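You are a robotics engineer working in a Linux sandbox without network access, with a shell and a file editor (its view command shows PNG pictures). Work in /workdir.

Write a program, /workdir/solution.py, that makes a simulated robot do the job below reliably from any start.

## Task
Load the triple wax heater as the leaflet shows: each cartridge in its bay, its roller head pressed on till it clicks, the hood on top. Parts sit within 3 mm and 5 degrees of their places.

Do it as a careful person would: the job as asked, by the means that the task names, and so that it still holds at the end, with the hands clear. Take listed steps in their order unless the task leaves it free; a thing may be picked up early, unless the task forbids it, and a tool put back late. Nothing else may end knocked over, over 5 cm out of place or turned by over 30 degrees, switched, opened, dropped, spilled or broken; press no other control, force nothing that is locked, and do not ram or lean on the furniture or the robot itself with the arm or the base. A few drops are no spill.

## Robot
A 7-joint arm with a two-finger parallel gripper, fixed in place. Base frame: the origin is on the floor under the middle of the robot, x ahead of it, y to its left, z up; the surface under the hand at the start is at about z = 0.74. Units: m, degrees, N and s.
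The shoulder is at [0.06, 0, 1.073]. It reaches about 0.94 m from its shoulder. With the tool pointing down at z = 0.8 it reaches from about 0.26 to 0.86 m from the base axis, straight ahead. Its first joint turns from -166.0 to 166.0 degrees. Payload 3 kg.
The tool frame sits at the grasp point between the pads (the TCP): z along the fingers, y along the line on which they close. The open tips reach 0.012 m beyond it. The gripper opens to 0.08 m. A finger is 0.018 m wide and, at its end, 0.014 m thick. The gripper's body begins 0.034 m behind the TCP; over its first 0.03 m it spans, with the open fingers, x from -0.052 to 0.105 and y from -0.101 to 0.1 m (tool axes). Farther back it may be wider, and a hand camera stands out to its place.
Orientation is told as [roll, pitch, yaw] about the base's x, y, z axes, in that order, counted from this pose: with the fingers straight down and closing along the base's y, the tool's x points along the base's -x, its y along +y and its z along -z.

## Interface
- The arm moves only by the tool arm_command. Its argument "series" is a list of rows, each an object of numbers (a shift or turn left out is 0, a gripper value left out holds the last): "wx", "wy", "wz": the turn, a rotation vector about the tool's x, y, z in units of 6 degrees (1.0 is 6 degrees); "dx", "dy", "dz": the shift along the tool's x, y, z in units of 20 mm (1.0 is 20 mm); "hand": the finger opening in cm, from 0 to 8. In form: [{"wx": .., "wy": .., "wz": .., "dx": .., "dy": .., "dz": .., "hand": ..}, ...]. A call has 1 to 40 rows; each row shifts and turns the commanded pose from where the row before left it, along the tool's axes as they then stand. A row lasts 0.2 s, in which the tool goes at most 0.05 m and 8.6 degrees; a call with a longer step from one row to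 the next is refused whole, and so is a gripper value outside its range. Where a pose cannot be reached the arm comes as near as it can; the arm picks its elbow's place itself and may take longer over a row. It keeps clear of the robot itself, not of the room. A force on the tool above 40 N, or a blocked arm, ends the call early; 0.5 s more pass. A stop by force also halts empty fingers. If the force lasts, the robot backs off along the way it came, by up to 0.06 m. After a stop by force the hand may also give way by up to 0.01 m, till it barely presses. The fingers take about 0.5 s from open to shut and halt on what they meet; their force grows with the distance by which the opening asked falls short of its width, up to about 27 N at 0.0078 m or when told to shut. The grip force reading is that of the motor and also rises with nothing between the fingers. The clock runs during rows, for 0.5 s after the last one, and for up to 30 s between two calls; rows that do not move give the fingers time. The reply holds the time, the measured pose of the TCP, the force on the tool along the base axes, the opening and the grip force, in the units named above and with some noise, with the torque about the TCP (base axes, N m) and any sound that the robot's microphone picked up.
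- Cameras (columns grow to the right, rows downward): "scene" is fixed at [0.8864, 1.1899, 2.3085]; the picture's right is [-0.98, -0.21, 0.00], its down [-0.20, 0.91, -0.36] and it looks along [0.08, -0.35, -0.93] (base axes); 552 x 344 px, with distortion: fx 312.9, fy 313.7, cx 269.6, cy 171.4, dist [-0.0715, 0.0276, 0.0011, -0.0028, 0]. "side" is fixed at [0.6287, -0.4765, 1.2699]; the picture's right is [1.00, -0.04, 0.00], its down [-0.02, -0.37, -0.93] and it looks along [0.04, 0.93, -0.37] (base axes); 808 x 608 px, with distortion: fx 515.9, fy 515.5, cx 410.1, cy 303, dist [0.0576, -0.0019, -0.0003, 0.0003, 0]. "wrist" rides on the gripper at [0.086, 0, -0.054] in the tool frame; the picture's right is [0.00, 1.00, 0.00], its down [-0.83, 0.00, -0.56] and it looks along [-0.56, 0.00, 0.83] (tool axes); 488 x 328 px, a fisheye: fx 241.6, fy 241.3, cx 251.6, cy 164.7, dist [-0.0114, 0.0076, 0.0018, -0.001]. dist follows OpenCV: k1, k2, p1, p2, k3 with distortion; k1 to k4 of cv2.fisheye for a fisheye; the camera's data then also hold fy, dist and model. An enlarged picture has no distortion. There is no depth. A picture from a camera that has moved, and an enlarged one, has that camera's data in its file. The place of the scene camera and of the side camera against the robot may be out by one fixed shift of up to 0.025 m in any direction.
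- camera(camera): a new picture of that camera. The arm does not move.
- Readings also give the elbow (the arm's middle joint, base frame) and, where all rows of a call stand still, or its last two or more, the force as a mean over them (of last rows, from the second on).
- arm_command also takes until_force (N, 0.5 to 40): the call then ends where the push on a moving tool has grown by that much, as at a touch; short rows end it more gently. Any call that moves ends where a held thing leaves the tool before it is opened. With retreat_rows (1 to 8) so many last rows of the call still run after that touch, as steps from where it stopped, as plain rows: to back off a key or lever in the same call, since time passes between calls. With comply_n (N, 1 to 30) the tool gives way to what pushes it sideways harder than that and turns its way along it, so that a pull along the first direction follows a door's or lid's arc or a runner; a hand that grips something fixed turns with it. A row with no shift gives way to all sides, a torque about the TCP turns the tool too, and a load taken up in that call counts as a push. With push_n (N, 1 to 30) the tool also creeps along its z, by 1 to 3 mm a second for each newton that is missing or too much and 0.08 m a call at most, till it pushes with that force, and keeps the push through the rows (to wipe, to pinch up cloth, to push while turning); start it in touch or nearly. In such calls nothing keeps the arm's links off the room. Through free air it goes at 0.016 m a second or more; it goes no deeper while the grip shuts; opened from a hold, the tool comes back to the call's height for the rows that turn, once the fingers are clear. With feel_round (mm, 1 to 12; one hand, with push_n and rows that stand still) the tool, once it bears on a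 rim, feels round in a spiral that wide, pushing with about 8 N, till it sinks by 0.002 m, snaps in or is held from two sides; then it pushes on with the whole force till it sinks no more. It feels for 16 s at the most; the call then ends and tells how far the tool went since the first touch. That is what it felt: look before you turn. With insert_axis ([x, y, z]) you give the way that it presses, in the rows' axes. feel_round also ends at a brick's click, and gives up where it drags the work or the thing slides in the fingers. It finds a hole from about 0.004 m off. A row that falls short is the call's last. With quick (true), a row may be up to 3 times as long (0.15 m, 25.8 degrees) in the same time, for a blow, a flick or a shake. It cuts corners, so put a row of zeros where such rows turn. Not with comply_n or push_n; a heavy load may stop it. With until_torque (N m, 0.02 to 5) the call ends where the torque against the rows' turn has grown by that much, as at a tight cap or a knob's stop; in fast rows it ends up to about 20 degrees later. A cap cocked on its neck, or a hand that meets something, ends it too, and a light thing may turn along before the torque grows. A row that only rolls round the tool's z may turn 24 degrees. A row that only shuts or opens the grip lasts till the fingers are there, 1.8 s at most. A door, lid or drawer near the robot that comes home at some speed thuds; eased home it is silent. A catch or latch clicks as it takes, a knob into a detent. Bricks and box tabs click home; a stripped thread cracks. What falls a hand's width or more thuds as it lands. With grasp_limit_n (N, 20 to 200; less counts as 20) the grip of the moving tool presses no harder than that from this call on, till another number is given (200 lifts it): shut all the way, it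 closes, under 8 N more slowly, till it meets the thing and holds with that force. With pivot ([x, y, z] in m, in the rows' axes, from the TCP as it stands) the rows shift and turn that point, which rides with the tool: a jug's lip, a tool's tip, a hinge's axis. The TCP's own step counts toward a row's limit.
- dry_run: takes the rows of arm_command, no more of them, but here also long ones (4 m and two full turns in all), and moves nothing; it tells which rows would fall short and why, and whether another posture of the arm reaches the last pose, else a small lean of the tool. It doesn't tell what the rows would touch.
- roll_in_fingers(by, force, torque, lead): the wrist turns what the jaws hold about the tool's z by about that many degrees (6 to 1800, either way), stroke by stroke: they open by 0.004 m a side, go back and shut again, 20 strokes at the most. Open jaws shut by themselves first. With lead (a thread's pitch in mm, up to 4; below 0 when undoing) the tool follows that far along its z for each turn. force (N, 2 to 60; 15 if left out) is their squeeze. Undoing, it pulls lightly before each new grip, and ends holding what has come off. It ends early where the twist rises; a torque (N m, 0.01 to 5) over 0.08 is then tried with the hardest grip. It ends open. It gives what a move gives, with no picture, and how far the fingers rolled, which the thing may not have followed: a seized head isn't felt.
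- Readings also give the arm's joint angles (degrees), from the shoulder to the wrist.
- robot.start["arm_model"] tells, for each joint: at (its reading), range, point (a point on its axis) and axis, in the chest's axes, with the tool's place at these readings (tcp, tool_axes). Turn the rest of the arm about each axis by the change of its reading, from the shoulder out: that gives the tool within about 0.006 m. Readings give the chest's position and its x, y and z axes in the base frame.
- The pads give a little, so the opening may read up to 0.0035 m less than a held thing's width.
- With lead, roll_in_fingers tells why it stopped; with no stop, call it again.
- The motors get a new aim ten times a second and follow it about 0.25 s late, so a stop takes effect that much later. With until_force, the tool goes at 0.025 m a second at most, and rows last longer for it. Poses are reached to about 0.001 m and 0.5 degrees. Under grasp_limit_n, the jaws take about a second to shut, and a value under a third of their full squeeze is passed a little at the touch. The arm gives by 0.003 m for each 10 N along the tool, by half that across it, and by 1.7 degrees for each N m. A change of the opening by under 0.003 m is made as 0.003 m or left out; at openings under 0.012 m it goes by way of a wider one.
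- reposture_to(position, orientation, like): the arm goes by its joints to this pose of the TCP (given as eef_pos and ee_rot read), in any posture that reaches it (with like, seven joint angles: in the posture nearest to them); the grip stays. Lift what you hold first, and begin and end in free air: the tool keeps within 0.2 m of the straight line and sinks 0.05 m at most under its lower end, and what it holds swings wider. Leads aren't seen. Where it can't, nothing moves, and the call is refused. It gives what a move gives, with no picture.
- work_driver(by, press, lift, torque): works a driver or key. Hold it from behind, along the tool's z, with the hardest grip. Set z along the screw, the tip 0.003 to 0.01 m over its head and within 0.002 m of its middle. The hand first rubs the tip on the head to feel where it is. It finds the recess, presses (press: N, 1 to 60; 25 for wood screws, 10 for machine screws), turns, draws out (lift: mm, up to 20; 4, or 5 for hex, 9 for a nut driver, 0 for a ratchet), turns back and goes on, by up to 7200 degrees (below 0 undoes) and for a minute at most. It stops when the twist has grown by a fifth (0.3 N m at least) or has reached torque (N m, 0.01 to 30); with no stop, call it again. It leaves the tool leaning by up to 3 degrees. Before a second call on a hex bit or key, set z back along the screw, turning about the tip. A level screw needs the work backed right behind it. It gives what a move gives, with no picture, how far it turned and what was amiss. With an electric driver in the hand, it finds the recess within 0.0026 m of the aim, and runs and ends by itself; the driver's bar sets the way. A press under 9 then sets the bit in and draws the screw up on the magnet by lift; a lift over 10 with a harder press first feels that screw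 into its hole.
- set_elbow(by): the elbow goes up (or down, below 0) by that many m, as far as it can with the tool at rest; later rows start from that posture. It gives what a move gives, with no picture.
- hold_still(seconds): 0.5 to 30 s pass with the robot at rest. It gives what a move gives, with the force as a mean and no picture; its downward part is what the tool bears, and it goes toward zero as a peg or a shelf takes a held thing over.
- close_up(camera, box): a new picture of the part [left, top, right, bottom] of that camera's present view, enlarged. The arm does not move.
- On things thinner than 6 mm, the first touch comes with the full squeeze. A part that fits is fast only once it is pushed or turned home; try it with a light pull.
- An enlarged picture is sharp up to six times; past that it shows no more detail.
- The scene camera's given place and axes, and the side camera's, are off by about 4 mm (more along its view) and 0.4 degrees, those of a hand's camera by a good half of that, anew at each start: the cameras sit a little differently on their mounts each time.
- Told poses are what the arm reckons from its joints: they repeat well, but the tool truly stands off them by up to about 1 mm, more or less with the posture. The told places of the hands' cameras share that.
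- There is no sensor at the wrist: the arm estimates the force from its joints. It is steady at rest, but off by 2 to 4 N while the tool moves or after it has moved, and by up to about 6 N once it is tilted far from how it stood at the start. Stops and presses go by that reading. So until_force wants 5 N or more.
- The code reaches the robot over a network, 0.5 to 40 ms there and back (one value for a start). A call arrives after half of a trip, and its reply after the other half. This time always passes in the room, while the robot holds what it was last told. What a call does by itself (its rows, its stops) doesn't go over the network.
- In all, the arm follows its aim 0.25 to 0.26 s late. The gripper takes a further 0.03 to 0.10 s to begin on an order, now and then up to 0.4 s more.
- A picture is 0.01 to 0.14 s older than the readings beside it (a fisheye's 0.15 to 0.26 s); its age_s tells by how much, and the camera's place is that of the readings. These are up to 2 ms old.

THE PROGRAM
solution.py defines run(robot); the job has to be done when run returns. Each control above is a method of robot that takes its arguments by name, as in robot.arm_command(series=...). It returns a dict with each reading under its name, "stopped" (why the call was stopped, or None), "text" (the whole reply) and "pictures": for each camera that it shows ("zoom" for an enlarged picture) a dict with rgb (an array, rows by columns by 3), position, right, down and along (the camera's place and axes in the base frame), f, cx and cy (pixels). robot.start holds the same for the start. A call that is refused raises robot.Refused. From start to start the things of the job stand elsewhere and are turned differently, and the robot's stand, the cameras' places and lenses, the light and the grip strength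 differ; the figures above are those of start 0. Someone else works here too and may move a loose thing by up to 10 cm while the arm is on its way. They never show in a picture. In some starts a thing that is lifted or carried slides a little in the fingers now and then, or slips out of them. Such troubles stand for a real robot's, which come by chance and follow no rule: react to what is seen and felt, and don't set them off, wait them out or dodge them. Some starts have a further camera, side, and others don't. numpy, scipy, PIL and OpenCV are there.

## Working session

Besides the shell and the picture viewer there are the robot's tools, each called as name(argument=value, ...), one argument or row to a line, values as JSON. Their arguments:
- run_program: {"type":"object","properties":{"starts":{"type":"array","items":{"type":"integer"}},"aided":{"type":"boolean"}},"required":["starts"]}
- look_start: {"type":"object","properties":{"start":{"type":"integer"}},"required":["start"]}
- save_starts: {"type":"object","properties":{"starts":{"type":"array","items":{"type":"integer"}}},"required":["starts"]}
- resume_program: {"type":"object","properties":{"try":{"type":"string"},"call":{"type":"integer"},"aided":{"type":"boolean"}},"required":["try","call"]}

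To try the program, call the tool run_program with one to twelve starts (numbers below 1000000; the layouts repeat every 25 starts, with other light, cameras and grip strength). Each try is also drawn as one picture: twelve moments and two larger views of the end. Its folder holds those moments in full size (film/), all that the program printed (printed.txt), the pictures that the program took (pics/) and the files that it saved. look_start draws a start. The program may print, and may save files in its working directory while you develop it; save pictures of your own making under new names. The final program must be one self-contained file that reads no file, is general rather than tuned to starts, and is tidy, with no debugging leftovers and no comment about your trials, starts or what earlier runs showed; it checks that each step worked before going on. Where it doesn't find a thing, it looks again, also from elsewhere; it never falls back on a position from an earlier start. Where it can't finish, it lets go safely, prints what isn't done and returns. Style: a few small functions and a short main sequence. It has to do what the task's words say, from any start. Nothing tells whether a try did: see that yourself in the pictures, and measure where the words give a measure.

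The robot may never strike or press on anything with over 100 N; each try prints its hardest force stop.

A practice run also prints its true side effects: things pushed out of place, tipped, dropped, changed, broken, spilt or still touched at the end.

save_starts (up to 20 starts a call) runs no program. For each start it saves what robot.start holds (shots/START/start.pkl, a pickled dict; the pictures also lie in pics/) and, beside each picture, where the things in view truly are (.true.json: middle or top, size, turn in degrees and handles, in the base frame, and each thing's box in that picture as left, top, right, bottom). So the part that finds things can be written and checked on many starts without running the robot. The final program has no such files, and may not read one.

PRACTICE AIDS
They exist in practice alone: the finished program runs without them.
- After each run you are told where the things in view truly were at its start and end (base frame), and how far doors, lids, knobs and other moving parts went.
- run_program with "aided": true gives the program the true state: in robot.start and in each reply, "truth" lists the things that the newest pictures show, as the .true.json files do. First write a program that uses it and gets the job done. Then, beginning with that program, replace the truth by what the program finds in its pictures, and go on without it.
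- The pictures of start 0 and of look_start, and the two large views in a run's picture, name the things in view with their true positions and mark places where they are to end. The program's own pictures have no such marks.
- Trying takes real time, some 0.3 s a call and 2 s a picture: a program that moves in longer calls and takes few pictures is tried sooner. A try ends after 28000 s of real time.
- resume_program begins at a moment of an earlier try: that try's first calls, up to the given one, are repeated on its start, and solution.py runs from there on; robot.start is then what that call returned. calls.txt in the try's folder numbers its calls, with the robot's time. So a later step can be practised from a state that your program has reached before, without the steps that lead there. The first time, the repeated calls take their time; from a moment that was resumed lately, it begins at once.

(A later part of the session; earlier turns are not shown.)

```bash
cd /workdir; cat runs/015_start3/full.txt | cut -c1-200
```

```text
[  17] elbow [84.2, 25.9, 33.5, 80.3, -10.9, 77.4, 96.1] -> [101.2, 22.9, 11.4, 80.4, -1.0, 76.8, 90.6] None
[  51] survey #42 mount [-1.6 -2.6 -0.4 -0.3 -0.1  0.1]
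         heater [0.336 0.557 0.786] t0 q0.66 0.74 err(0.8 1.3 0.5 y0.4 t0.1)
         leaflet [0.565 0.802 0.872] t0 q0.69 0.59 
         roller board [0.598 0.422 0.744] t0 q0.90 0.80 err(0.4 0.6 -0.1 y-0.1 t0.1)
         cartridge board [0.202 0.805 0.753] t0 q0.79 0.49 
         honey cartridge [0.201 0.805 0.806] t1 q0.81 0.72 err(0.2 1.6 2.5 y0.1 t0.6)
         rose cartridge [0.161 0.672 0.769] t91 q0.84 0.71 err(0.0 2.8 1.3 y24.9 t0.7)
         aloe cartridge [0.123 0.782 0.797] t0 q0.75 0.71 err(0.0 2.3 2.2 y0.2 t0.4)
         hood [0.717 0.429 0.797] t4 q0.80 0.63 err(1.5 1.8 -0.1 y0.2 t-1.3)
         medium head [0.554 0.366 0.759] t110 q0.82 0.63 err(2.0 2.7 -0.7 y0.7 t0.3)
         narrow head [0.489 0.387 0.754] t120 q0.87 0.64 err(1.4 2.1 -0.4 y0.4 t0.7)
         wide head [0.626 0.294 0.76 ] t111 q0.80 0.59 err(1.1 0.1 0.1 y0.0 t0.5)
[  72]    look L27 #47 honey cartridge q0.83 0.94 d3.2mm 0.8deg err(1.2 0.5 -0.3 y0.0 t0.3)
[  72]    rested err(1.4 0.3 0.1 y0.1 t0.2)
[  75] TAKE #48 honey cartridge t0 c2.1 w25/45 l12>12 SEAT q [ 80.  62.  -3.  50.  15.  62. -63.]
[  82]    holds 25 25.8
[  84]    look L29 #56 honey cartridge q0.77 0.94 d0.9mm 0.3deg err(1.7 1.1 -0.5 y0.3 t-0.7)
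[  84]    look L29 #56 heater q0.74 0.89 d1.6mm 0.1deg err(2.0 0.2 0.6 y0.3 t0.0)
[  88]    look L31 #59 honey cartridge q0.77 0.94 d0.6mm 0.1deg err(0.9 1.3 -0.2 y0.3 t-0.8)
[  88]    look L31 #59 heater q0.70 0.92 d0.3mm 0.1deg err(1.8 0.4 0.6 y0.4 t0.0)
[  90]   #61 [] stopped in row 8: the force on the tool changed by as much a [-1.7, -2.4, 1.6]
[  95]    let go #61 off [ 0.6 -0.5 -0.3] [-0.1  0.   0.1] [-1.7, -2.4, 1.6]
[  98]    look L33 #65 heater q0.71 0.93 d0.3mm 0.1deg err(2.0 1.1 0.6 y0.5 t0.0)
[  98]    look L33 #65 honey cartridge q0.76 0.84 d0.1mm 0.0deg err(1.8 -0.3 0.3 y0.5 t-1.0)
[  98] SEATED honey cartridge dz 0.1
[ 105]    look L35 #69 rose cartridge q0.77 0.66 d3.6mm 5.9deg err(-2.2 3.3 4.1 y-73.9 t-1.7)
[ 105]    rested err(-2.0 2.4 2.3 y-66.0 t-2.0)
[ 108] TAKE #70 rose cartridge t88 c7.5 w25/45 l55>33 t0 [0.12 0.62] q [ 107.   38.  -23.  112. -122.   23.  -18.]
[ 115]    holds 25 26.6
[ 125]    look L37 #79 rose cartridge q0.82 0.93 d1.6mm 0.5deg err(1.2 2.5 -0.2 y-0.1 t-1.3)
[ 129]    let go #81 off [ 0.  -0.4  0.2] [-0.2  0.1  0. ] [1.1, 3.3, -2.0]
[ 136]    look L39 #87 rose cartridge q0.79 0.93 d1.1mm 0.2deg err(0.8 1.8 -0.2 y0.2 t0.1)
[ 136]    rested err(0.8 1.9 0.0 y0.2 t0.1)
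[ 138] TAKE #88 rose cartridge t0 c0.9 w25/45 l3>3 SEAT q [  90.   28.   -6.  109.    7.   46. -141.]
[ 145]    holds 25 26.1
[ 150]    look L41 #96 rose cartridge q0.82 0.92 d0.9mm 0.4deg err(1.8 0.3 0.1 y-0.1 t-0.7)
[ 150]    look L41 #96 heater q0.77 0.94 d0.2mm 0.0deg err(1.9 1.3 0.6 y0.5 t0.0)
[ 154]    look L43 #99 rose cartridge q0.83 0.90 d0.4mm 0.2deg err(1.6 0.3 0.6 y0.4 t0.1)
[ 154]    look L43 #99 heater q0.73 0.94 d0.3mm 0.0deg err(2.0 1.1 0.7 y0.5 t0.0)
[ 156]   #101 [] stopped in row 8: the force on the tool changed by as much a [-1.6, -4.5, 3.4]
[ 160]    let go #101 off [-0.2  0.  -0.7] [ 0.3 -0.1 -0.1] [-1.6, -4.5, 3.4]
[ 164]    look L45 #105 heater q0.75 0.89 d0.4mm 0.2deg err(2.1 1.5 0.7 y0.3 t0.0)
[ 164]    look L45 #105 rose cartridge q0.79 0.90 d0.1mm 0.0deg err(1.1 0.5 0.4 y0.3 t0.0)
[ 164] SEATED rose cartridge dz 0.1
[ 170]    look L47 #109 aloe cartridge q0.79 0.91 d3.3mm 0.4deg err(1.6 0.4 0.0 y0.0 t0.4)
[ 170]    rested err(1.7 0.3 0.2 y0.0 t0.4)
[ 172] TAKE #110 aloe cartridge t0 c1.1 w25/45 l3>3 SEAT q [ 94.  56. -15.  62.  17.  61. -46.]
[ 179]    holds 25 26.2
[ 183]    look L49 #118 aloe cartridge q0.81 0.95 d1.2mm 0.7deg err(2.2 0.7 0.5 y0.4 t-0.2)
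[ 183]    look L49 #118 heater q0.75 0.94 d0.5mm 0.3deg err(2.1 1.0 0.6 y0.6 t0.0)
[ 188]    look L51 #121 aloe cartridge q0.80 0.95 d0.2mm 0.1deg err(2.0 0.0 0.2 y-0.0 t0.2)
[ 188]    look L51 #121 heater q0.73 0.94 d0.5mm 0.3deg err(2.6 1.0 0.6 y0.4 t0.0)
[ 189]   #123 [] stopped in row 7: the force on the tool changed by as much a [0.7, 0.0, 0.6]
[ 193]    let go #123 off [ 0.1  0.3 -0.3] [-0.  -0.1  0.1] [0.7, 0.0, 0.6]
[ 196]    look L53 #127 heater q0.79 0.87 d0.4mm 0.1deg err(2.4 1.2 0.8 y0.2 t0.0)
[ 196]    look L53 #127 aloe cartridge q0.73 0.86 d0.7mm 0.0deg err(1.5 0.5 1.0 y0.2 t0.0)
[ 196] SEATED aloe cartridge dz 0.7
[ 204]    look L55 #132 wide head q0.89 0.92 d1.5mm 0.7deg err(0.5 1.1 1.1 y-0.1 t0.5)
[ 204]    rested err(0.4 1.1 0.2 y-0.1 t0.5)
[ 206] TAKE #133 wide head t110 c15.2 w54/74 l53>36 t21 [0.52 0.22] q [ 92.  76. -70. 124. -34. -27. -71.]
[ 213]    holds 54 25.8
[ 213] elbow [92.2, 71.6, -71.3, 125.3, -37.2, -25.9, -72.7] -> [64.0, 47.1, -23.3, 121.0, 51.5, -31.6, -180.6] None
Looking again: the arm has no clear way.
[ 218] elbow [79.6, 40.9, -40.4, 126.0, 52.7, -21.5, -180.0] -> [73.6, 38.7, -32.9, 123.4, 60.9, -24.5, -191.1] None
[ 224]   #143 [] stopped in row 6: the force on the tool changed by as much a [0.9, 1.4, -0.2]
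[ 228]    let go #143 off [-0.3 -0.3  0. ] [0.1 0.2 0.2] [0.9, 1.4, -0.2]
[ 234] elbow [60.1, 23.4, -40.2, 85.7, 11.9, 75.9, -97.2] -> [47.3, 20.4, -23.8, 85.8, 4.9, 75.3, -93.2] None
[ 260] survey #164 mount [-1.6 -2.6 -0.4 -0.3 -0.1  0.1]
         heater [0.336 0.557 0.805] t0 q0.62 0.69 err(1.4 1.7 0.7 y0.5 t0.1)
         leaflet [0.565 0.802 0.872] t0 q0.68 0.55 err(3.7 3.5 -0.2 y0.6 t0.1)
         roller board [0.598 0.422 0.744] t0 q0.89 0.73 err(0.4 1.0 0.0 y0.0 t0.0)
         cartridge board [0.208 0.809 0.754] t0 q0.73 0.38 err(5.9 5.7 1.9 y2.7 t0.1)
         hood [0.718 0.428 0.796] t4 q0.81 0.79 err(2.7 0.7 -1.7 y-0.1 t-0.7)
         medium head [0.553 0.365 0.758] t111 q0.82 0.67 err(1.5 1.9 -2.0 y0.9 t1.3)
         narrow head [0.489 0.386 0.753] t120 q0.83 0.69 err(1.5 1.0 -1.6 y1.4 t1.2)
         wide head [0.524 0.22  0.759] t2 q0.59 0.56 err(0.9 2.3 1.1 y-0.6 t1.5)
[ 267]    look L63 #169 wide head q0.70 0.84 d5.1mm 1.5deg err(-0.0 -1.5 4.4 y-0.6 t0.4)
[ 267]    rested err(0.8 -0.3 0.7 y-0.4 t0.5)
[ 269] TAKE #170 wide head t1 c1.6 w24/44 l2>3 SEAT q [ 48.  24. -20. 132.  16.  28. -46.]
[ 276]    holds 23 26.2
[ 281]    look L65 #178 wide head q0.61 0.82 d1.2mm 0.4deg err(1.1 1.0 0.1 y0.3 t0.4)
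[ 281]    look L65 #178 heater q0.74 0.90 d0.6mm 0.1deg err(2.0 1.9 0.6 y0.6 t0.0)
[ 285]    look L67 #181 wide head q0.50 0.80 d0.3mm 0.1deg err(1.3 1.3 0.3 y0.6 t-0.8)
[ 285]    look L67 #181 heater q0.71 0.89 d0.2mm 0.1deg err(2.0 1.6 0.6 y0.7 t0.0)
[ 287]   #183 ['heard: snap'] stopped in row 4: the force on the tool changed by as much a [0.1, -2.8, 4.3]
[ 289]    let go #183 off [-0.9  0.6 -0.1] [0.  0.1 0. ] [0.1, -2.8, 4.3]
[ 292]    look L69 #187 heater q0.70 0.89 d0.3mm 0.2deg err(2.0 2.0 0.6 y0.8 t0.0)
[ 292]    look L69 #187 wide head q0.66 0.81 d1.1mm 0.0deg err(1.5 1.1 1.7 y0.8 t0.0)
[ 292] SEATED wide head dz 1.1
[ 298]    look L71 #192 narrow head q0.84 0.93 d2.4mm 2.4deg err(2.2 -0.5 0.2 y-0.0 t1.0)
[ 298]    rested err(2.0 -0.2 -0.3 y-0.0 t1.0)
[ 300] TAKE #193 narrow head t120 c23.5 w54/74 l27>4 t100 [0.52 0.22] q [  34.   27.    6.  124.   53.   28. -140.]
[ 308]    holds 54 26.0
[ 310]    look L73 #201 narrow head q0.85 0.92 d1.1mm 1.6deg err(2.5 0.2 0.8 y-0.2 t-0.5)
[ 312]   #203 [] stopped in row 4: the force on the tool changed by as much a [0.1, 0.4, 0.5]
[ 314]    let go #203 off [-0.8  0.4  0. ] [ 0.1  0.1 -0.1] [0.1, 0.4, 0.5]
[ 320]    look L75 #209 narrow head q0.84 0.95 d2.7mm 10.4deg err(1.4 0.4 -0.8 y0.3 t0.4)
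[ 320]    rested err(2.3 -0.1 0.1 y0.3 t0.4)
[ 323] TAKE #210 narrow head t110 c13.3 w54/74 l35>57 t18 [0.56 0.18] q [  22.   33.   -6.  112.   31.   65. -155.]
[ 330]    holds 53 26.5
[ 336]    look L77 #218 narrow head q0.81 0.87 d1.6mm 1.8deg err(1.7 0.6 3.1 y0.1 t-1.9)
[ 338]   #220 [] stopped in row 4: the force on the tool changed by as much a [0.9, 4.3, -0.9]
[ 340]    let go #220 off [-1.   1.4  3.1] [-0.1 -0.1  0.2] [0.9, 4.3, -0.9]
[ 344] elbow [72.9, 37.4, -39.6, 121.2, -38.0, 53.3, -44.2] -> [55.9, 31.9, -21.9, 119.9, -49.4, 60.2, -37.4] None
[ 352]    look L79 #228 narrow head q0.78 0.83 d2.2mm 2.3deg err(2.9 2.0 2.5 y0.2 t0.5)
[ 352]    rested err(1.6 1.6 0.8 y0.2 t0.5)
[ 355] TAKE #229 narrow head t1 c1.6 w24/44 l4>3 SEAT q [  17.   25.    2.  128.   -3.   30. -180.]
[ 361]    holds 23 25.7
[ 366]    look L81 #237 narrow head q0.79 0.88 d1.0mm 0.5deg err(1.7 0.3 0.7 y-0.3 t0.7)
[ 366]    look L81 #237 heater q0.74 0.89 d0.8mm 0.1deg err(2.3 1.3 0.6 y0.8 t0.0)
[ 370]    look L83 #240 narrow head q0.80 0.86 d0.2mm 0.4deg err(2.3 0.7 0.1 y-0.2 t-0.7)
[ 370]    look L83 #240 heater q0.70 0.80 d0.6mm 0.1deg err(2.9 1.4 0.6 y0.9 t0.0)
[ 374]   #242 ['heard: snap'] stopped in row 4: the force on the tool changed by as much a [-1.2, -2.5, 2.7]
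[ 377]    let go #242 off [0.2 0.6 0. ] [ 0.1 -0.1 -0.1] [-1.2, -2.5, 2.7]
[ 380]    look L85 #246 heater q0.73 0.85 d1.3mm 0.1deg err(1.6 1.5 0.8 y0.8 t0.0)
[ 380]    look L85 #246 narrow head q0.81 0.84 d0.6mm 0.0deg err(0.7 1.5 0.2 y-0.2 t0.0)
[ 380] SEATED narrow head dz -0.6
[ 386]    look L87 #251 medium head q0.77 0.95 d2.5mm 0.7deg err(2.6 0.3 -0.4 y0.6 t0.7)
[ 386]    rested err(3.1 -0.1 0.1 y0.6 t0.8)
[ 388] TAKE #252 medium head t111 c16.1 w54/74 l30>57 t24 [0.48 0.26] q [  21.   38.   10.  102.   26.   55. -131.]
[ 395]    holds 54 26.1
[ 401]    look L89 #260 medium head q0.82 0.91 d1.4mm 0.7deg err(1.5 0.5 2.6 y0.1 t0.2)
[ 403]   #262 [] stopped in row 4: the force on the tool changed by as much a [1.5, 3.8, -1.0]
[ 405]    let go #262 off [-0.5  1.1  2.1] [ 0.1  0.2 -0. ] [1.5, 3.8, -1.0]
[ 415]    look L91 #269 medium head q0.55 0.55 d5.8mm 6.5deg err(-0.8 -3.3 3.8 y-5.4 t4.8)
Looking again: the medium head is not as expected.
[ 451] survey #288 mount [-1.6 -2.6 -0.4 -0.3 -0.1  0.1]
         heater [0.336 0.556 0.818] t0 q0.61 0.68 err(1.2 1.5 0.5 y0.6 t0.1)
         leaflet [0.565 0.801 0.872] t0 q0.70 0.55 err(4.3 3.4 -0.2 y0.3 t0.1)
         roller board [0.598 0.422 0.744] t0 q0.93 0.78 err(0.3 0.8 -0.4 y-0.1 t0.0)
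         cartridge board [0.211 0.815 0.752] t0 q0.58 0.39 err(9.2 12.5 0.4 y2.6 t0.0)
         hood [0.718 0.428 0.795] t4 q0.83 0.80 err(2.7 0.7 -2.0 y-0.2 t-1.0)
         medium head [0.477 0.265 0.759] t1 q0.71 0.52 err(1.0 1.1 1.7 y-0.2 t1.2)
[ 457]    look L99 #292 medium head q0.75 0.84 d2.4mm 1.0deg err(2.7 2.7 2.3 y-0.2 t0.3)
[ 457]    rested err(1.5 2.1 0.7 y-0.2 t0.2)
[ 460] TAKE #293 medium head t0 c1.7 w24/44 l6>6 SEAT q [  35.   22.   -2.  134.    4.   30. -172.]
[ 467]    holds 23 26.0
[ 470]    look L101 #301 medium head q0.74 0.88 d0.8mm 1.1deg err(2.5 0.2 0.1 y-0.3 t0.4)
[ 470]    look L101 #301 heater q0.75 0.89 d1.2mm 0.2deg err(2.2 0.8 0.6 y0.7 t0.0)
[ 475]    look L103 #304 medium head q0.73 0.87 d0.3mm 0.3deg err(2.1 0.1 0.4 y-0.3 t-0.6)
[ 475]    look L103 #304 heater q0.74 0.87 d0.4mm 0.0deg err(2.3 0.4 0.6 y0.7 t0.0)
[ 477]   #306 ['heard: snap'] stopped in row 3: the force on the tool changed by as much a [0.8, 2.3, 0.4]
[ 479]    let go #306 off [ 0.2  0.6 -0.2] [ 0.3  0.1 -0.1] [0.8, 2.3, 0.4]
[ 481]    look L105 #310 heater q0.76 0.88 d0.5mm 0.3deg err(1.9 0.7 0.7 y0.4 t0.0)
[ 481]    look L105 #310 medium head q0.72 0.87 d0.3mm 0.0deg err(2.2 0.2 1.0 y-0.6 t0.0)
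[ 481] SEATED medium head dz 0.3
[ 488]    look L107 #315 hood q0.72 0.87 d2.1mm 1.1deg err(1.0 1.0 -0.8 y0.4 t-0.1)
[ 488]    rested err(0.9 0.9 -1.1 y0.4 t-0.0)
[ 491] TAKE #316 hood t5 c1.7 w20/40 l3>6 SEAT q [  35.   57.   -2.   57.   -2.   65. -163.]
[ 498]    holds 20 26.1
[ 504]    look L109 #324 hood q0.75 0.84 d1.1mm 0.2deg err(0.8 -0.2 -0.6 y0.6 t0.5)
[ 504]    look L109 #324 heater q0.57 0.75 d0.8mm 0.2deg err(1.3 0.6 0.4 y0.4 t0.2)
[ 511]    look L111 #327 hood q0.70 0.88 d0.4mm 0.2deg err(0.7 -0.0 -0.9 y0.6 t0.2)
[ 511]    look L111 #327 heater q0.47 0.80 d0.4mm 0.1deg err(1.2 0.1 0.5 y0.5 t0.1)
[ 516]   #329 [] stopped in row 3: the force on the tool changed by as much a [1.5, 1.4, 1.0]
[ 517]    let go #329 off [-0.2 -0.2 -1.4] [ 0.2  0.2 -0. ] [1.5, 1.4, 1.0]
[ 520]    look L113 #333 heater q0.47 0.72 d0.7mm 0.1deg err(1.3 0.7 0.9 y0.6 t0.1)
[ 520]    look L113 #333 hood q0.66 0.73 d2.0mm 0.0deg err(1.3 0.6 -0.6 y0.6 t0.1)
[ 520] SEATED hood dz -2.0
The heater is loaded.
```

View /workdir/runs/015_start3/film.png

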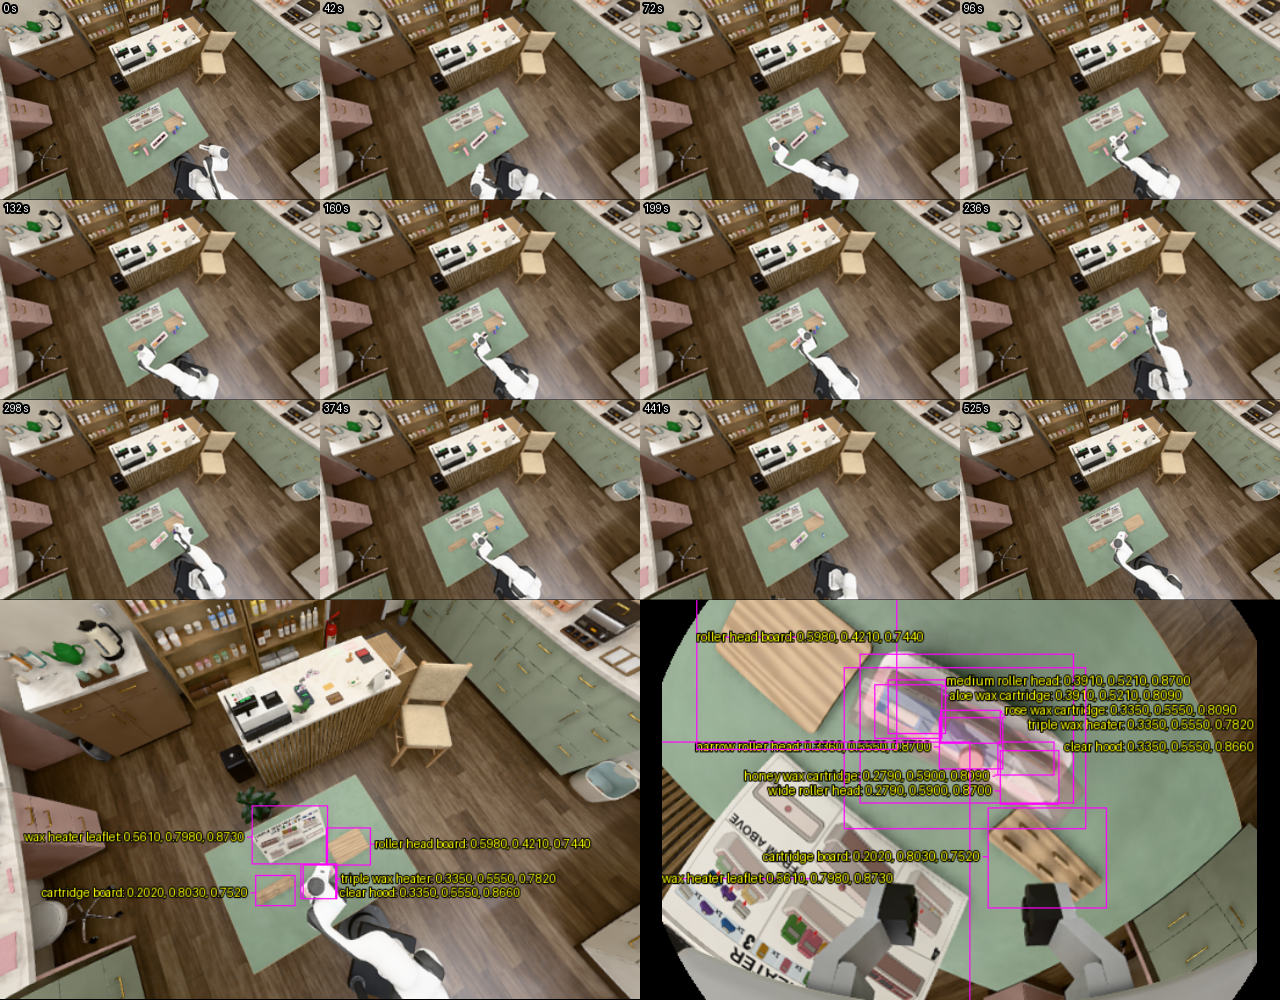

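```bash
cd /workdir && cp -r src src_015 && cat > show.sh <<'E'
#!/bin/sh
# ./show.sh RUN : condensed log
grep -v -e 'look L.*heater q0.[5-9]' -e rested runs/$1/full.txt | sed -e 's/stopped in row \([0-9]*\): the force on the tool changed by as much a/touch r\1/' | cut -c1-170
E
chmod +x show.sh; ./show.sh 015_start1
```

```text
[  48] survey #42 mount [ 2.6  0.9  1.7 -0.3  0.1 -0.2]
         heater [0.417 0.488 0.786] t0 q0.68 0.75 err(-0.2 -0.0 0.5 y0.0 t0.1)
         leaflet [0.667 0.72  0.872] t0 q0.79 0.59 
         roller board [0.668 0.35  0.744] t0 q0.90 0.71 err(0.1 -0.5 0.1 y0.2 t0.0)
         cartridge board [0.285 0.743 0.752] t0 q0.50 0.36 err(13.0 11.3 0.1 y1.1 t0.1)
         honey cartridge [0.244 0.655 0.795] t0 q0.79 0.64 err(-1.0 0.4 0.2 y-0.5 t0.1)
         rose cartridge [0.402 0.756 0.753] t90 q0.85 0.58 err(-0.4 0.5 1.0 y-0.0 t-0.1)
         aloe cartridge [0.126 0.716 0.753] t90 q0.80 0.68 err(-1.0 0.3 1.3 y-0.3 t-0.1)
         hood [0.696 0.379 0.798] t0 q0.81 0.58 err(-1.0 0.8 0.4 y-0.2 t0.3)
         medium head [0.558 0.318 0.754] t116 q0.79 0.70 err(-0.5 0.8 -0.4 y0.5 t1.2)
         narrow head [0.522 0.355 0.756] t122 q0.85 0.66 err(-0.4 0.6 1.8 y0.5 t2.0)
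         wide head [0.67  0.22  0.758] t102 q0.49 0.48 err(-1.0 0.5 0.9 y-0.3 t-0.1)
[  67]    look L28 #47 honey cartridge q0.80 0.93 d0.7mm 0.3deg err(-0.7 -0.0 -0.3 y-0.5 t0.3)
[  69] TAKE #48 honey cartridge t0 c0.8 w25/45 l0>0 SEAT q [73. 36.  2. 96. -2. 48. 64.]
[  77]    holds 25 45.0
[  82]    look L30 #56 honey cartridge q0.74 0.93 d0.4mm 0.3deg err(-0.5 0.1 -0.2 y-0.4 t0.5)
[  86]    look L32 #59 honey cartridge q0.74 0.94 d0.3mm 0.4deg err(0.1 -0.2 -0.2 y0.0 t0.5)
[  88]   #61 [] touch r7 [0.3, -1.5, 1.0]
[  92]    let go #61 off [-0.1  0.3 -0.3] [ 0.  -0.2 -0.1] [0.3, -1.5, 1.0]
[  95]    look L34 #65 honey cartridge q0.76 0.86 d0.1mm 0.0deg err(-0.9 -0.6 0.2 y0.1 t0.0)
[  95] SEATED honey cartridge dz 0.0
[ 102]    look L36 #70 rose cartridge q0.90 0.96 d0.7mm 0.7deg err(0.2 0.1 0.8 y-0.0 t0.4)
[ 104] TAKE #71 rose cartridge t90 c24.4 w56/76 l15>15 t90 [0.16 0.54] q [  56.   69.   20.   53.  -34.   50. -131.]
[ 112]    holds 56 44.7
[ 116]    look L38 #79 rose cartridge q0.87 0.97 d0.1mm 0.5deg err(-0.4 -0.3 -0.0 y0.3 t0.1)
[ 118]   #81 [] touch r4 [1.2, -0.9, 0.2]
[ 120]    let go #81 off [-0.2  0.7 -0.5] [ 0.  -0.1  0.3] [1.2, -0.9, 0.2]
[ 128]    look L40 #87 rose cartridge q0.84 0.95 d0.5mm 0.4deg err(0.3 -0.7 0.7 y-0.3 t0.1)
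[ 131] TAKE #88 rose cartridge t90 c8.7 w56/76 l30>60 t0 [0.16 0.54] q [  37.   24.   33.  139.   64.   15. -126.]
[ 138]    holds 56 45.4
[ 138] elbow [38.2, 19.1, 31.6, 140.0, 62.4, 18.7, -121.6] -> [38.2, 19.1, 31.5, 140.0, 62.4, 18.7, -121.6] None
[ 147]    look L42 #97 rose cartridge q0.76 0.89 d2.2mm 1.8deg err(-1.3 -0.6 3.2 y0.7 t1.7)
[ 149]   #99 [] touch r4 [-0.6, -2.0, -2.4]
[ 151]    let go #99 off [ 0.6 -0.3  3.8] [-0.3 -0.3  0.1] [-0.6, -2.0, -2.4]
[ 163]    look L44 #106 rose cartridge q0.79 0.91 d3.3mm 0.6deg err(0.3 0.5 -0.5 y-0.3 t0.5)
[ 166] TAKE #107 rose cartridge t0 c1.0 w25/45 l0>0 SEAT q [ 71.  17.   8. 127.  -4.  36.  22.]
[ 173]    holds 25 45.5
[ 178]    look L46 #115 rose cartridge q0.81 0.91 d0.4mm 0.3deg err(-0.1 -1.2 0.6 y-0.3 t-0.6)
[ 183]    look L48 #118 rose cartridge q0.82 0.92 d0.2mm 0.1deg err(-0.3 -0.5 -0.1 y0.2 t-0.6)
[ 184]   #120 [] touch r8 [0.0, -1.0, -0.7]
[ 189]    let go #120 off [ 0.  -0.4  0. ] [-0.1 -0.   0. ] [0.0, -1.0, -0.7]
[ 191]    look L50 #124 rose cartridge q0.79 0.88 d0.6mm 0.0deg err(0.1 -1.4 0.7 y-0.1 t0.0)
[ 191] SEATED rose cartridge dz 0.6
[ 200]    look L52 #129 aloe cartridge q0.66 0.95 d0.9mm 0.3deg err(-0.2 0.4 1.0 y-0.3 t-0.3)
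[ 202] TAKE #130 aloe cartridge t90 c8.4 w56/76 l30>60 t0 [0.08 0.62] q [ 81.  42.   7. 102. -64.  26. -82.]
[ 208]   #134 [] stopped in row 4: the held thing left the tool; the commande [-1.2, -1.3, -0.2]
Looking again: the aloe cartridge slipped out of the fingers.
[ 234] elbow [41.9, 21.1, -30.9, 86.3, 7.2, 75.4, -94.6] -> [41.9, 21.1, -30.9, 86.3, 7.3, 75.4, -94.6] None
[ 246] survey #155 mount [ 2.6  0.9  1.7 -0.3  0.1 -0.2]
         heater [0.417 0.487 0.805] t0 q0.69 0.71 err(0.3 -0.8 0.7 y-0.3 t0.1)
         leaflet [0.667 0.72  0.871] t0 q0.79 0.55 err(2.2 1.2 -0.7 y0.4 t0.0)
         roller board [0.668 0.349 0.744] t0 q0.90 0.71 err(-0.1 -0.9 0.1 y0.1 t0.0)
         cartridge board [0.286 0.744 0.752] t0 q0.47 0.35 err(14.2 12.4 0.0 y1.2 t0.1)
         aloe cartridge [0.127 0.717 0.753] t90 q0.80 0.64 err(-1.4 -0.3 1.3 y-0.2 t-0.2)
         hood [0.696 0.377 0.797] t1 q0.83 0.77 err(-1.2 -0.9 -0.7 y1.1 t0.9)
         medium head [0.559 0.317 0.754] t116 q0.80 0.70 err(0.4 -0.3 -1.2 y0.4 t0.9)
         narrow head [0.523 0.354 0.755] t119 q0.87 0.71 err(0.1 -0.8 0.4 y0.2 t-0.7)
         wide head [0.67  0.218 0.758] t102 q0.58 0.58 err(-0.6 -1.3 1.3 y0.5 t0.2)
[ 253]    look L60 #160 aloe cartridge q0.79 0.95 d1.2mm 0.3deg err(-0.7 -0.4 0.2 y-0.3 t0.1)
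[ 256] TAKE #161 aloe cartridge t90 c8.4 w56/76 l18>72 t0 [0.08 0.62] q [ 87.  42.  -0. 102. -29.  26.  68.]
[ 263]    holds 56 44.8
[ 270]    look L62 #169 aloe cartridge q0.67 0.90 d1.7mm 0.3deg err(-0.5 0.7 1.7 y-0.1 t0.4)
[ 272]   #171 [] touch r4 [2.9, 0.5, -0.4]
[ 274]    let go #171 off [ 0.6 -0.7  2.5] [-0.2 -0.2  0. ] [2.9, 0.5, -0.4]
Looking again: the wide head has moved.
[ 294] elbow [47.0, 26.2, 46.0, 105.6, -20.7, 60.2, -158.6] -> [55.9, 23.0, 35.6, 105.8, -14.6, 58.9, -162.4] None
[ 327] survey #200 mount [ 2.6  0.9  1.7 -0.3  0.1 -0.2]
         heater [0.417 0.487 0.806] t0 q0.65 0.72 err(-0.5 -0.8 1.1 y-0.4 t0.0)
         leaflet [0.667 0.721 0.872] t0 q0.79 0.52 err(1.5 1.8 -0.5 y0.1 t0.0)
         roller board [0.668 0.349 0.744] t0 q0.89 0.68 err(-0.1 -0.6 0.1 y0.1 t0.0)
         cartridge board [0.283 0.742 0.752] t0 q0.52 0.37 err(10.8 9.6 -0.1 y0.2 t0.0)
         aloe cartridge [0.079 0.618 0.794] t0 q0.74 0.84 err(-0.9 -0.8 -0.7 y0.2 t0.2)
         hood [0.697 0.378 0.795] t1 q0.83 0.74 err(-0.3 -0.1 -2.4 y0.8 t1.2)
         medium head [0.558 0.317 0.753] t115 q0.80 0.68 err(-0.1 0.1 -1.3 y0.2 t-0.2)
         narrow head [0.522 0.354 0.755] t120 q0.87 0.69 err(-0.2 -0.7 0.4 y-0.4 t-0.5)
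         wide head [0.67  0.22  0.757] t102 q0.58 0.54 err(-0.9 -0.2 0.3 y-0.4 t-0.2)
[ 335]    look L72 #204 aloe cartridge q0.82 0.95 d1.4mm 0.6deg err(-0.6 0.3 -1.4 y-0.0 t0.5)
[ 338] TAKE #205 aloe cartridge t0 c1.0 w25/45 l3>3 SEAT q [ 85.  26.   3. 114.  -3.  37.  10.]
[ 346]    holds 25 45.1
[ 351]    look L74 #213 aloe cartridge q0.67 0.94 d0.4mm 0.2deg err(0.4 -0.2 -0.1 y0.4 t0.3)
[ 355]    look L76 #216 aloe cartridge q0.67 0.95 d0.2mm 0.3deg err(-0.1 -0.2 -0.0 y0.3 t0.1)
[ 357]   #218 [] touch r8 [-0.9, -0.9, 0.5]
[ 361]    let go #218 off [ 0.4  0.5 -0.5] [ 0.1 -0.1 -0.1] [-0.9, -0.9, 0.5]
[ 364]    look L78 #222 aloe cartridge q0.76 0.86 d0.2mm 0.0deg err(-0.9 -0.2 0.4 y-0.1 t0.0)
[ 364] SEATED aloe cartridge dz 0.2
[ 370]    look L80 #227 wide head q0.80 0.84 d1.4mm 1.0deg err(-0.3 -0.9 1.4 y-0.8 t-0.0)
[ 373] TAKE #228 wide head t102 c23.1 w54/74 l18>10 t100 [0.6 0.1] q [ 48.  38. -27. 113.   2.  22. -76.]
[ 380]    holds 54 45.1
[ 386]    look L82 #236 wide head q0.69 0.91 d1.5mm 0.2deg err(-0.9 0.7 0.3 y0.2 t0.2)
[ 386]   #237 [] stopped in row 4: the held thing left the tool; the commande [-0.1, 0.2, 1.2]
Looking again: the wide head slipped out of the fingers.
[ 390] elbow [51.0, 29.3, -44.8, 117.7, 33.1, 54.2, 15.4] -> [30.8, 23.0, -23.3, 118.7, 19.7, 49.8, 24.1] None
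[ 423] survey #257 mount [ 2.6  0.9  1.7 -0.3  0.1 -0.2]
         heater [0.417 0.487 0.805] t0 q0.67 0.71 err(0.3 -0.7 0.8 y-0.1 t0.1)
         leaflet [0.667 0.72  0.871] t0 q0.78 0.54 err(2.4 1.3 -0.8 y0.4 t0.0)
         roller board [0.668 0.349 0.744] t0 q0.90 0.71 err(0.2 -0.6 0.2 y0.2 t0.0)
         cartridge board [0.286 0.744 0.752] t0 q0.49 0.35 err(13.7 12.0 0.2 y1.5 t0.1)
         hood [0.696 0.378 0.796] t1 q0.81 0.76 err(-0.6 -0.4 -1.0 y1.0 t1.1)
         medium head [0.559 0.317 0.754] t116 q0.81 0.70 err(0.3 0.0 -1.0 y-0.0 t0.7)
         narrow head [0.523 0.354 0.755] t119 q0.87 0.70 err(0.4 -0.7 0.3 y-0.1 t-1.5)
         wide head [0.66  0.068 0.751] t111 q0.46 0.53 err(-0.5 0.8 0.1 y-0.0 t0.5)
[ 430]    look L90 #262 wide head q0.81 0.92 d1.1mm 0.4deg err(-0.5 0.3 1.1 y0.1 t0.2)
[ 432] TAKE #263 wide head t110 c14.3 w54/74 l53>36 t21 [0.6 0.1] q [ 34.  55. -21.  82. -22.  83. -40.]
[ 440]    holds 54 45.6
[ 446]    look L92 #271 wide head q0.57 0.90 d0.5mm 0.7deg err(0.1 0.1 -0.5 y-0.2 t-0.8)
[ 450]    let go #273 off [0.  0.3 0.2] [ 0.1  0.2 -0.1] [2.4, -0.2, 1.0]
[ 459]    look L94 #280 wide head q0.61 0.71 d7.1mm 5.0deg err(0.1 -0.5 2.4 y0.8 t4.9)
[ 462] TAKE #281 wide head t4 c1.4 w24/44 l3>3 SEAT q [ 20.  27. -10. 125.  14.  30. -41.]
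[ 468]    holds 23 45.1
[ 474]    look L96 #289 wide head q0.65 0.80 d8.1mm 3.1deg err(-0.2 -0.2 -0.1 y-0.1 t-0.3)
[ 478]    look L98 #292 wide head q0.64 0.80 d0.6mm 0.0deg err(-0.2 -0.2 -0.5 y0.3 t-0.6)
[ 480]   #294 ['heard: snap'] touch r3 [0.5, 1.0, 0.6]
[ 482]    let go #294 off [-0.1  0.5 -0.7] [ 0.2  0.4 -0.3] [0.5, 1.0, 0.6]
[ 485]    look L100 #298 wide head q0.75 0.81 d0.7mm 0.0deg err(0.3 -0.4 0.3 y0.4 t0.0)
[ 485] SEATED wide head dz 0.7
[ 491]    look L102 #303 narrow head q0.83 0.94 d0.9mm 3.4deg err(0.3 0.1 0.5 y0.2 t1.0)
[ 495] TAKE #305 narrow head t121 c23.7 w54/63 l31>7 t100 [0.56 0.14] q [  16.   29.   20.  124.   54.   24. -141.]
[ 502]    holds 54 44.9
[ 505]    look L104 #313 narrow head q0.82 0.91 d0.4mm 1.4deg err(0.4 -0.2 0.7 y-0.1 t-1.1)
[ 509]    let go #315 off [-0.2  0.9  0.3] [ 0.1 -0.1 -0. ] [-0.5, -0.5, 2.7]
[ 516]    look L106 #322 narrow head q0.81 0.82 d3.7mm 10.1deg err(1.2 -0.2 0.4 y-0.2 t0.1)
[ 518] TAKE #323 narrow head t110 c13.1 w54/74 l35>57 t18 [0.6 0.1] q [   6.   36.    2.  106.   21.   68. -156.]
[ 525]    holds 54 44.8
[ 531]    look L108 #331 narrow head q0.81 0.93 d1.4mm 1.1deg err(-0.7 0.2 1.7 y-0.3 t-1.3)
[ 533]   #333 [] touch r4 [1.7, -0.9, -2.3]
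[ 536]    let go #333 off [0.8 1.6 2.1] [0.2 0.2 0. ] [1.7, -0.9, -2.3]
[ 540] elbow [56.0, 34.6, -32.6, 121.2, -51.6, 50.7, -41.6] -> [47.3, 32.2, -23.4, 120.5, -56.8, 54.6, -39.0] None
[ 547]    look L110 #341 narrow head q0.73 0.67 d3.7mm 8.9deg err(-0.8 -1.0 2.1 y-1.0 t8.9)
[ 550] TAKE #342 narrow head t9 c2.8 w24/44 l9>0 SEAT q [ 17.  26.  -7. 125.  24.  31. -30.]
[ 557]    holds 24 45.1
[ 562]    look L112 #350 narrow head q0.73 0.74 d1.5mm 0.1deg err(1.8 -1.0 1.0 y0.4 t-7.8)
[ 567]    look L114 #353 narrow head q0.78 0.78 d0.1mm 0.3deg err(1.9 -1.0 0.5 y0.4 t-7.5)
[ 570]   #355 [] touch r3 [0.7, -2.2, -1.2]
[ 573]    look L116 #359 narrow head q0.78 0.88 d1.8mm 0.2deg err(1.2 -1.1 0.5 y-0.0 t-1.6)
[ 576]   #361 ['heard: snap'] touch r3 [0.8, -0.8, 0.0]
[ 577]    let go #361 off [-1.  -0.9  1. ] [-0.1  0.2 -0.1] [0.8, -0.8, 0.0]
[ 580]    look L118 #365 narrow head q0.78 0.71 d0.3mm 0.0deg err(1.5 -0.2 0.5 y0.2 t0.0)
[ 580] SEATED narrow head dz 0.7
[ 590]    look L120 #370 medium head q0.87 0.93 d1.8mm 1.4deg err(-1.1 0.3 0.2 y1.2 t0.4)
[ 593] TAKE #371 medium head t115 c22.6 w54/74 l11>20 t100 [0.52 0.18] q [ 30.  31.   0. 116.  20.  35.   4.]
[ 600]    holds 53 41.6
[ 600]   #377 [] stopped in row 13: the held thing left the tool; the command [0.5, 0.5, -1.3]
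Looking again: the medium head slipped out of the fingers.
[ 620] elbow [74.3, 25.6, 31.3, 80.0, -9.9, 77.6, 95.5] -> [74.3, 25.6, 31.3, 80.0, -9.9, 77.6, 95.5] None
[ 633] survey #397 mount [ 2.6  0.9  1.7 -0.3  0.1 -0.2]
         heater [0.418 0.488 0.818] t0 q0.66 0.66 err(1.0 -0.0 0.0 y-0.2 t0.1)
         leaflet [0.667 0.721 0.871] t0 q0.79 0.54 err(2.3 1.8 -0.7 y0.4 t0.0)
         roller board [0.669 0.35  0.744] t0 q0.92 0.67 err(0.7 -0.1 -0.1 y0.1 t0.0)
         cartridge board [0.286 0.745 0.752] t0 q0.47 0.35 err(14.5 13.1 0.5 y2.4 t0.1)
         hood [0.696 0.378 0.796] t2 q0.82 0.75 err(0.4 -0.4 -0.9 y1.3 t1.6)
         medium head [0.536 0.23  0.751] t110 q0.84 0.64 err(-0.1 0.9 0.2 y0.4 t0.2)
[ 641]    look L128 #402 medium head q0.81 0.93 d1.1mm 0.8deg err(-0.4 0.0 -0.2 y0.0 t0.7)
[ 644] TAKE #403 medium head t111 c13.5 w54/74 l36>57 t18 [0.52 0.18] q [   6.   24.   18.  133.   86.   21. -134.]
[ 651]    holds 54 45.0
[ 659]    look L130 #411 medium head q0.83 0.90 d0.8mm 1.4deg err(-0.4 0.2 1.4 y0.1 t-0.5)
[ 661]   #413 [] touch r4 [2.0, -2.2, -0.8]
[ 663]    let go #413 off [-0.1  0.1  1.8] [-0.5  0.   0.2] [2.0, -2.2, -0.8]
[ 674]    look L132 #420 medium head q0.69 0.69 d6.1mm 11.4deg err(-0.4 0.2 4.9 y0.0 t11.4)
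[ 677] TAKE #421 medium head t11 c1.1 w24/44 l11>0 SEAT q [ 31.  23.  -9. 130.  12.  39.  11.]
[ 684]    holds 23 45.5
[ 690]    look L134 #429 medium head q0.70 0.87 d3.4mm 10.7deg err(1.3 -2.3 1.1 y0.2 t-0.3)
[ 695]    look L136 #432 medium head q0.73 0.88 d0.3mm 0.3deg err(0.8 -1.9 1.4 y-0.4 t-0.5)
[ 697]   #434 ['heard: snap'] touch r4 [-1.8, -5.4, 4.0]
[ 699]    let go #434 off [-0.6 -1.1  0.8] [ 0.3  0.1 -0. ] [-1.8, -5.4, 4.0]
[ 702]    look L138 #438 medium head q0.76 0.82 d0.9mm 0.0deg err(0.8 -1.3 2.7 y-0.0 t0.0)
[ 702] SEATED medium head dz 1.7
[ 710]    look L140 #443 hood q0.73 0.89 d4.5mm 2.7deg err(2.6 -1.0 3.0 y0.2 t1.0)
[ 715] TAKE #444 hood t1 c1.1 w20/40 l1>0 SEAT q [  23.   46.   11.   77.   -9.   58. -100.]
[ 722]    holds 19 45.2
Looking again: the cartridge board has moved.
DEV CAP; left: ['hood']
```

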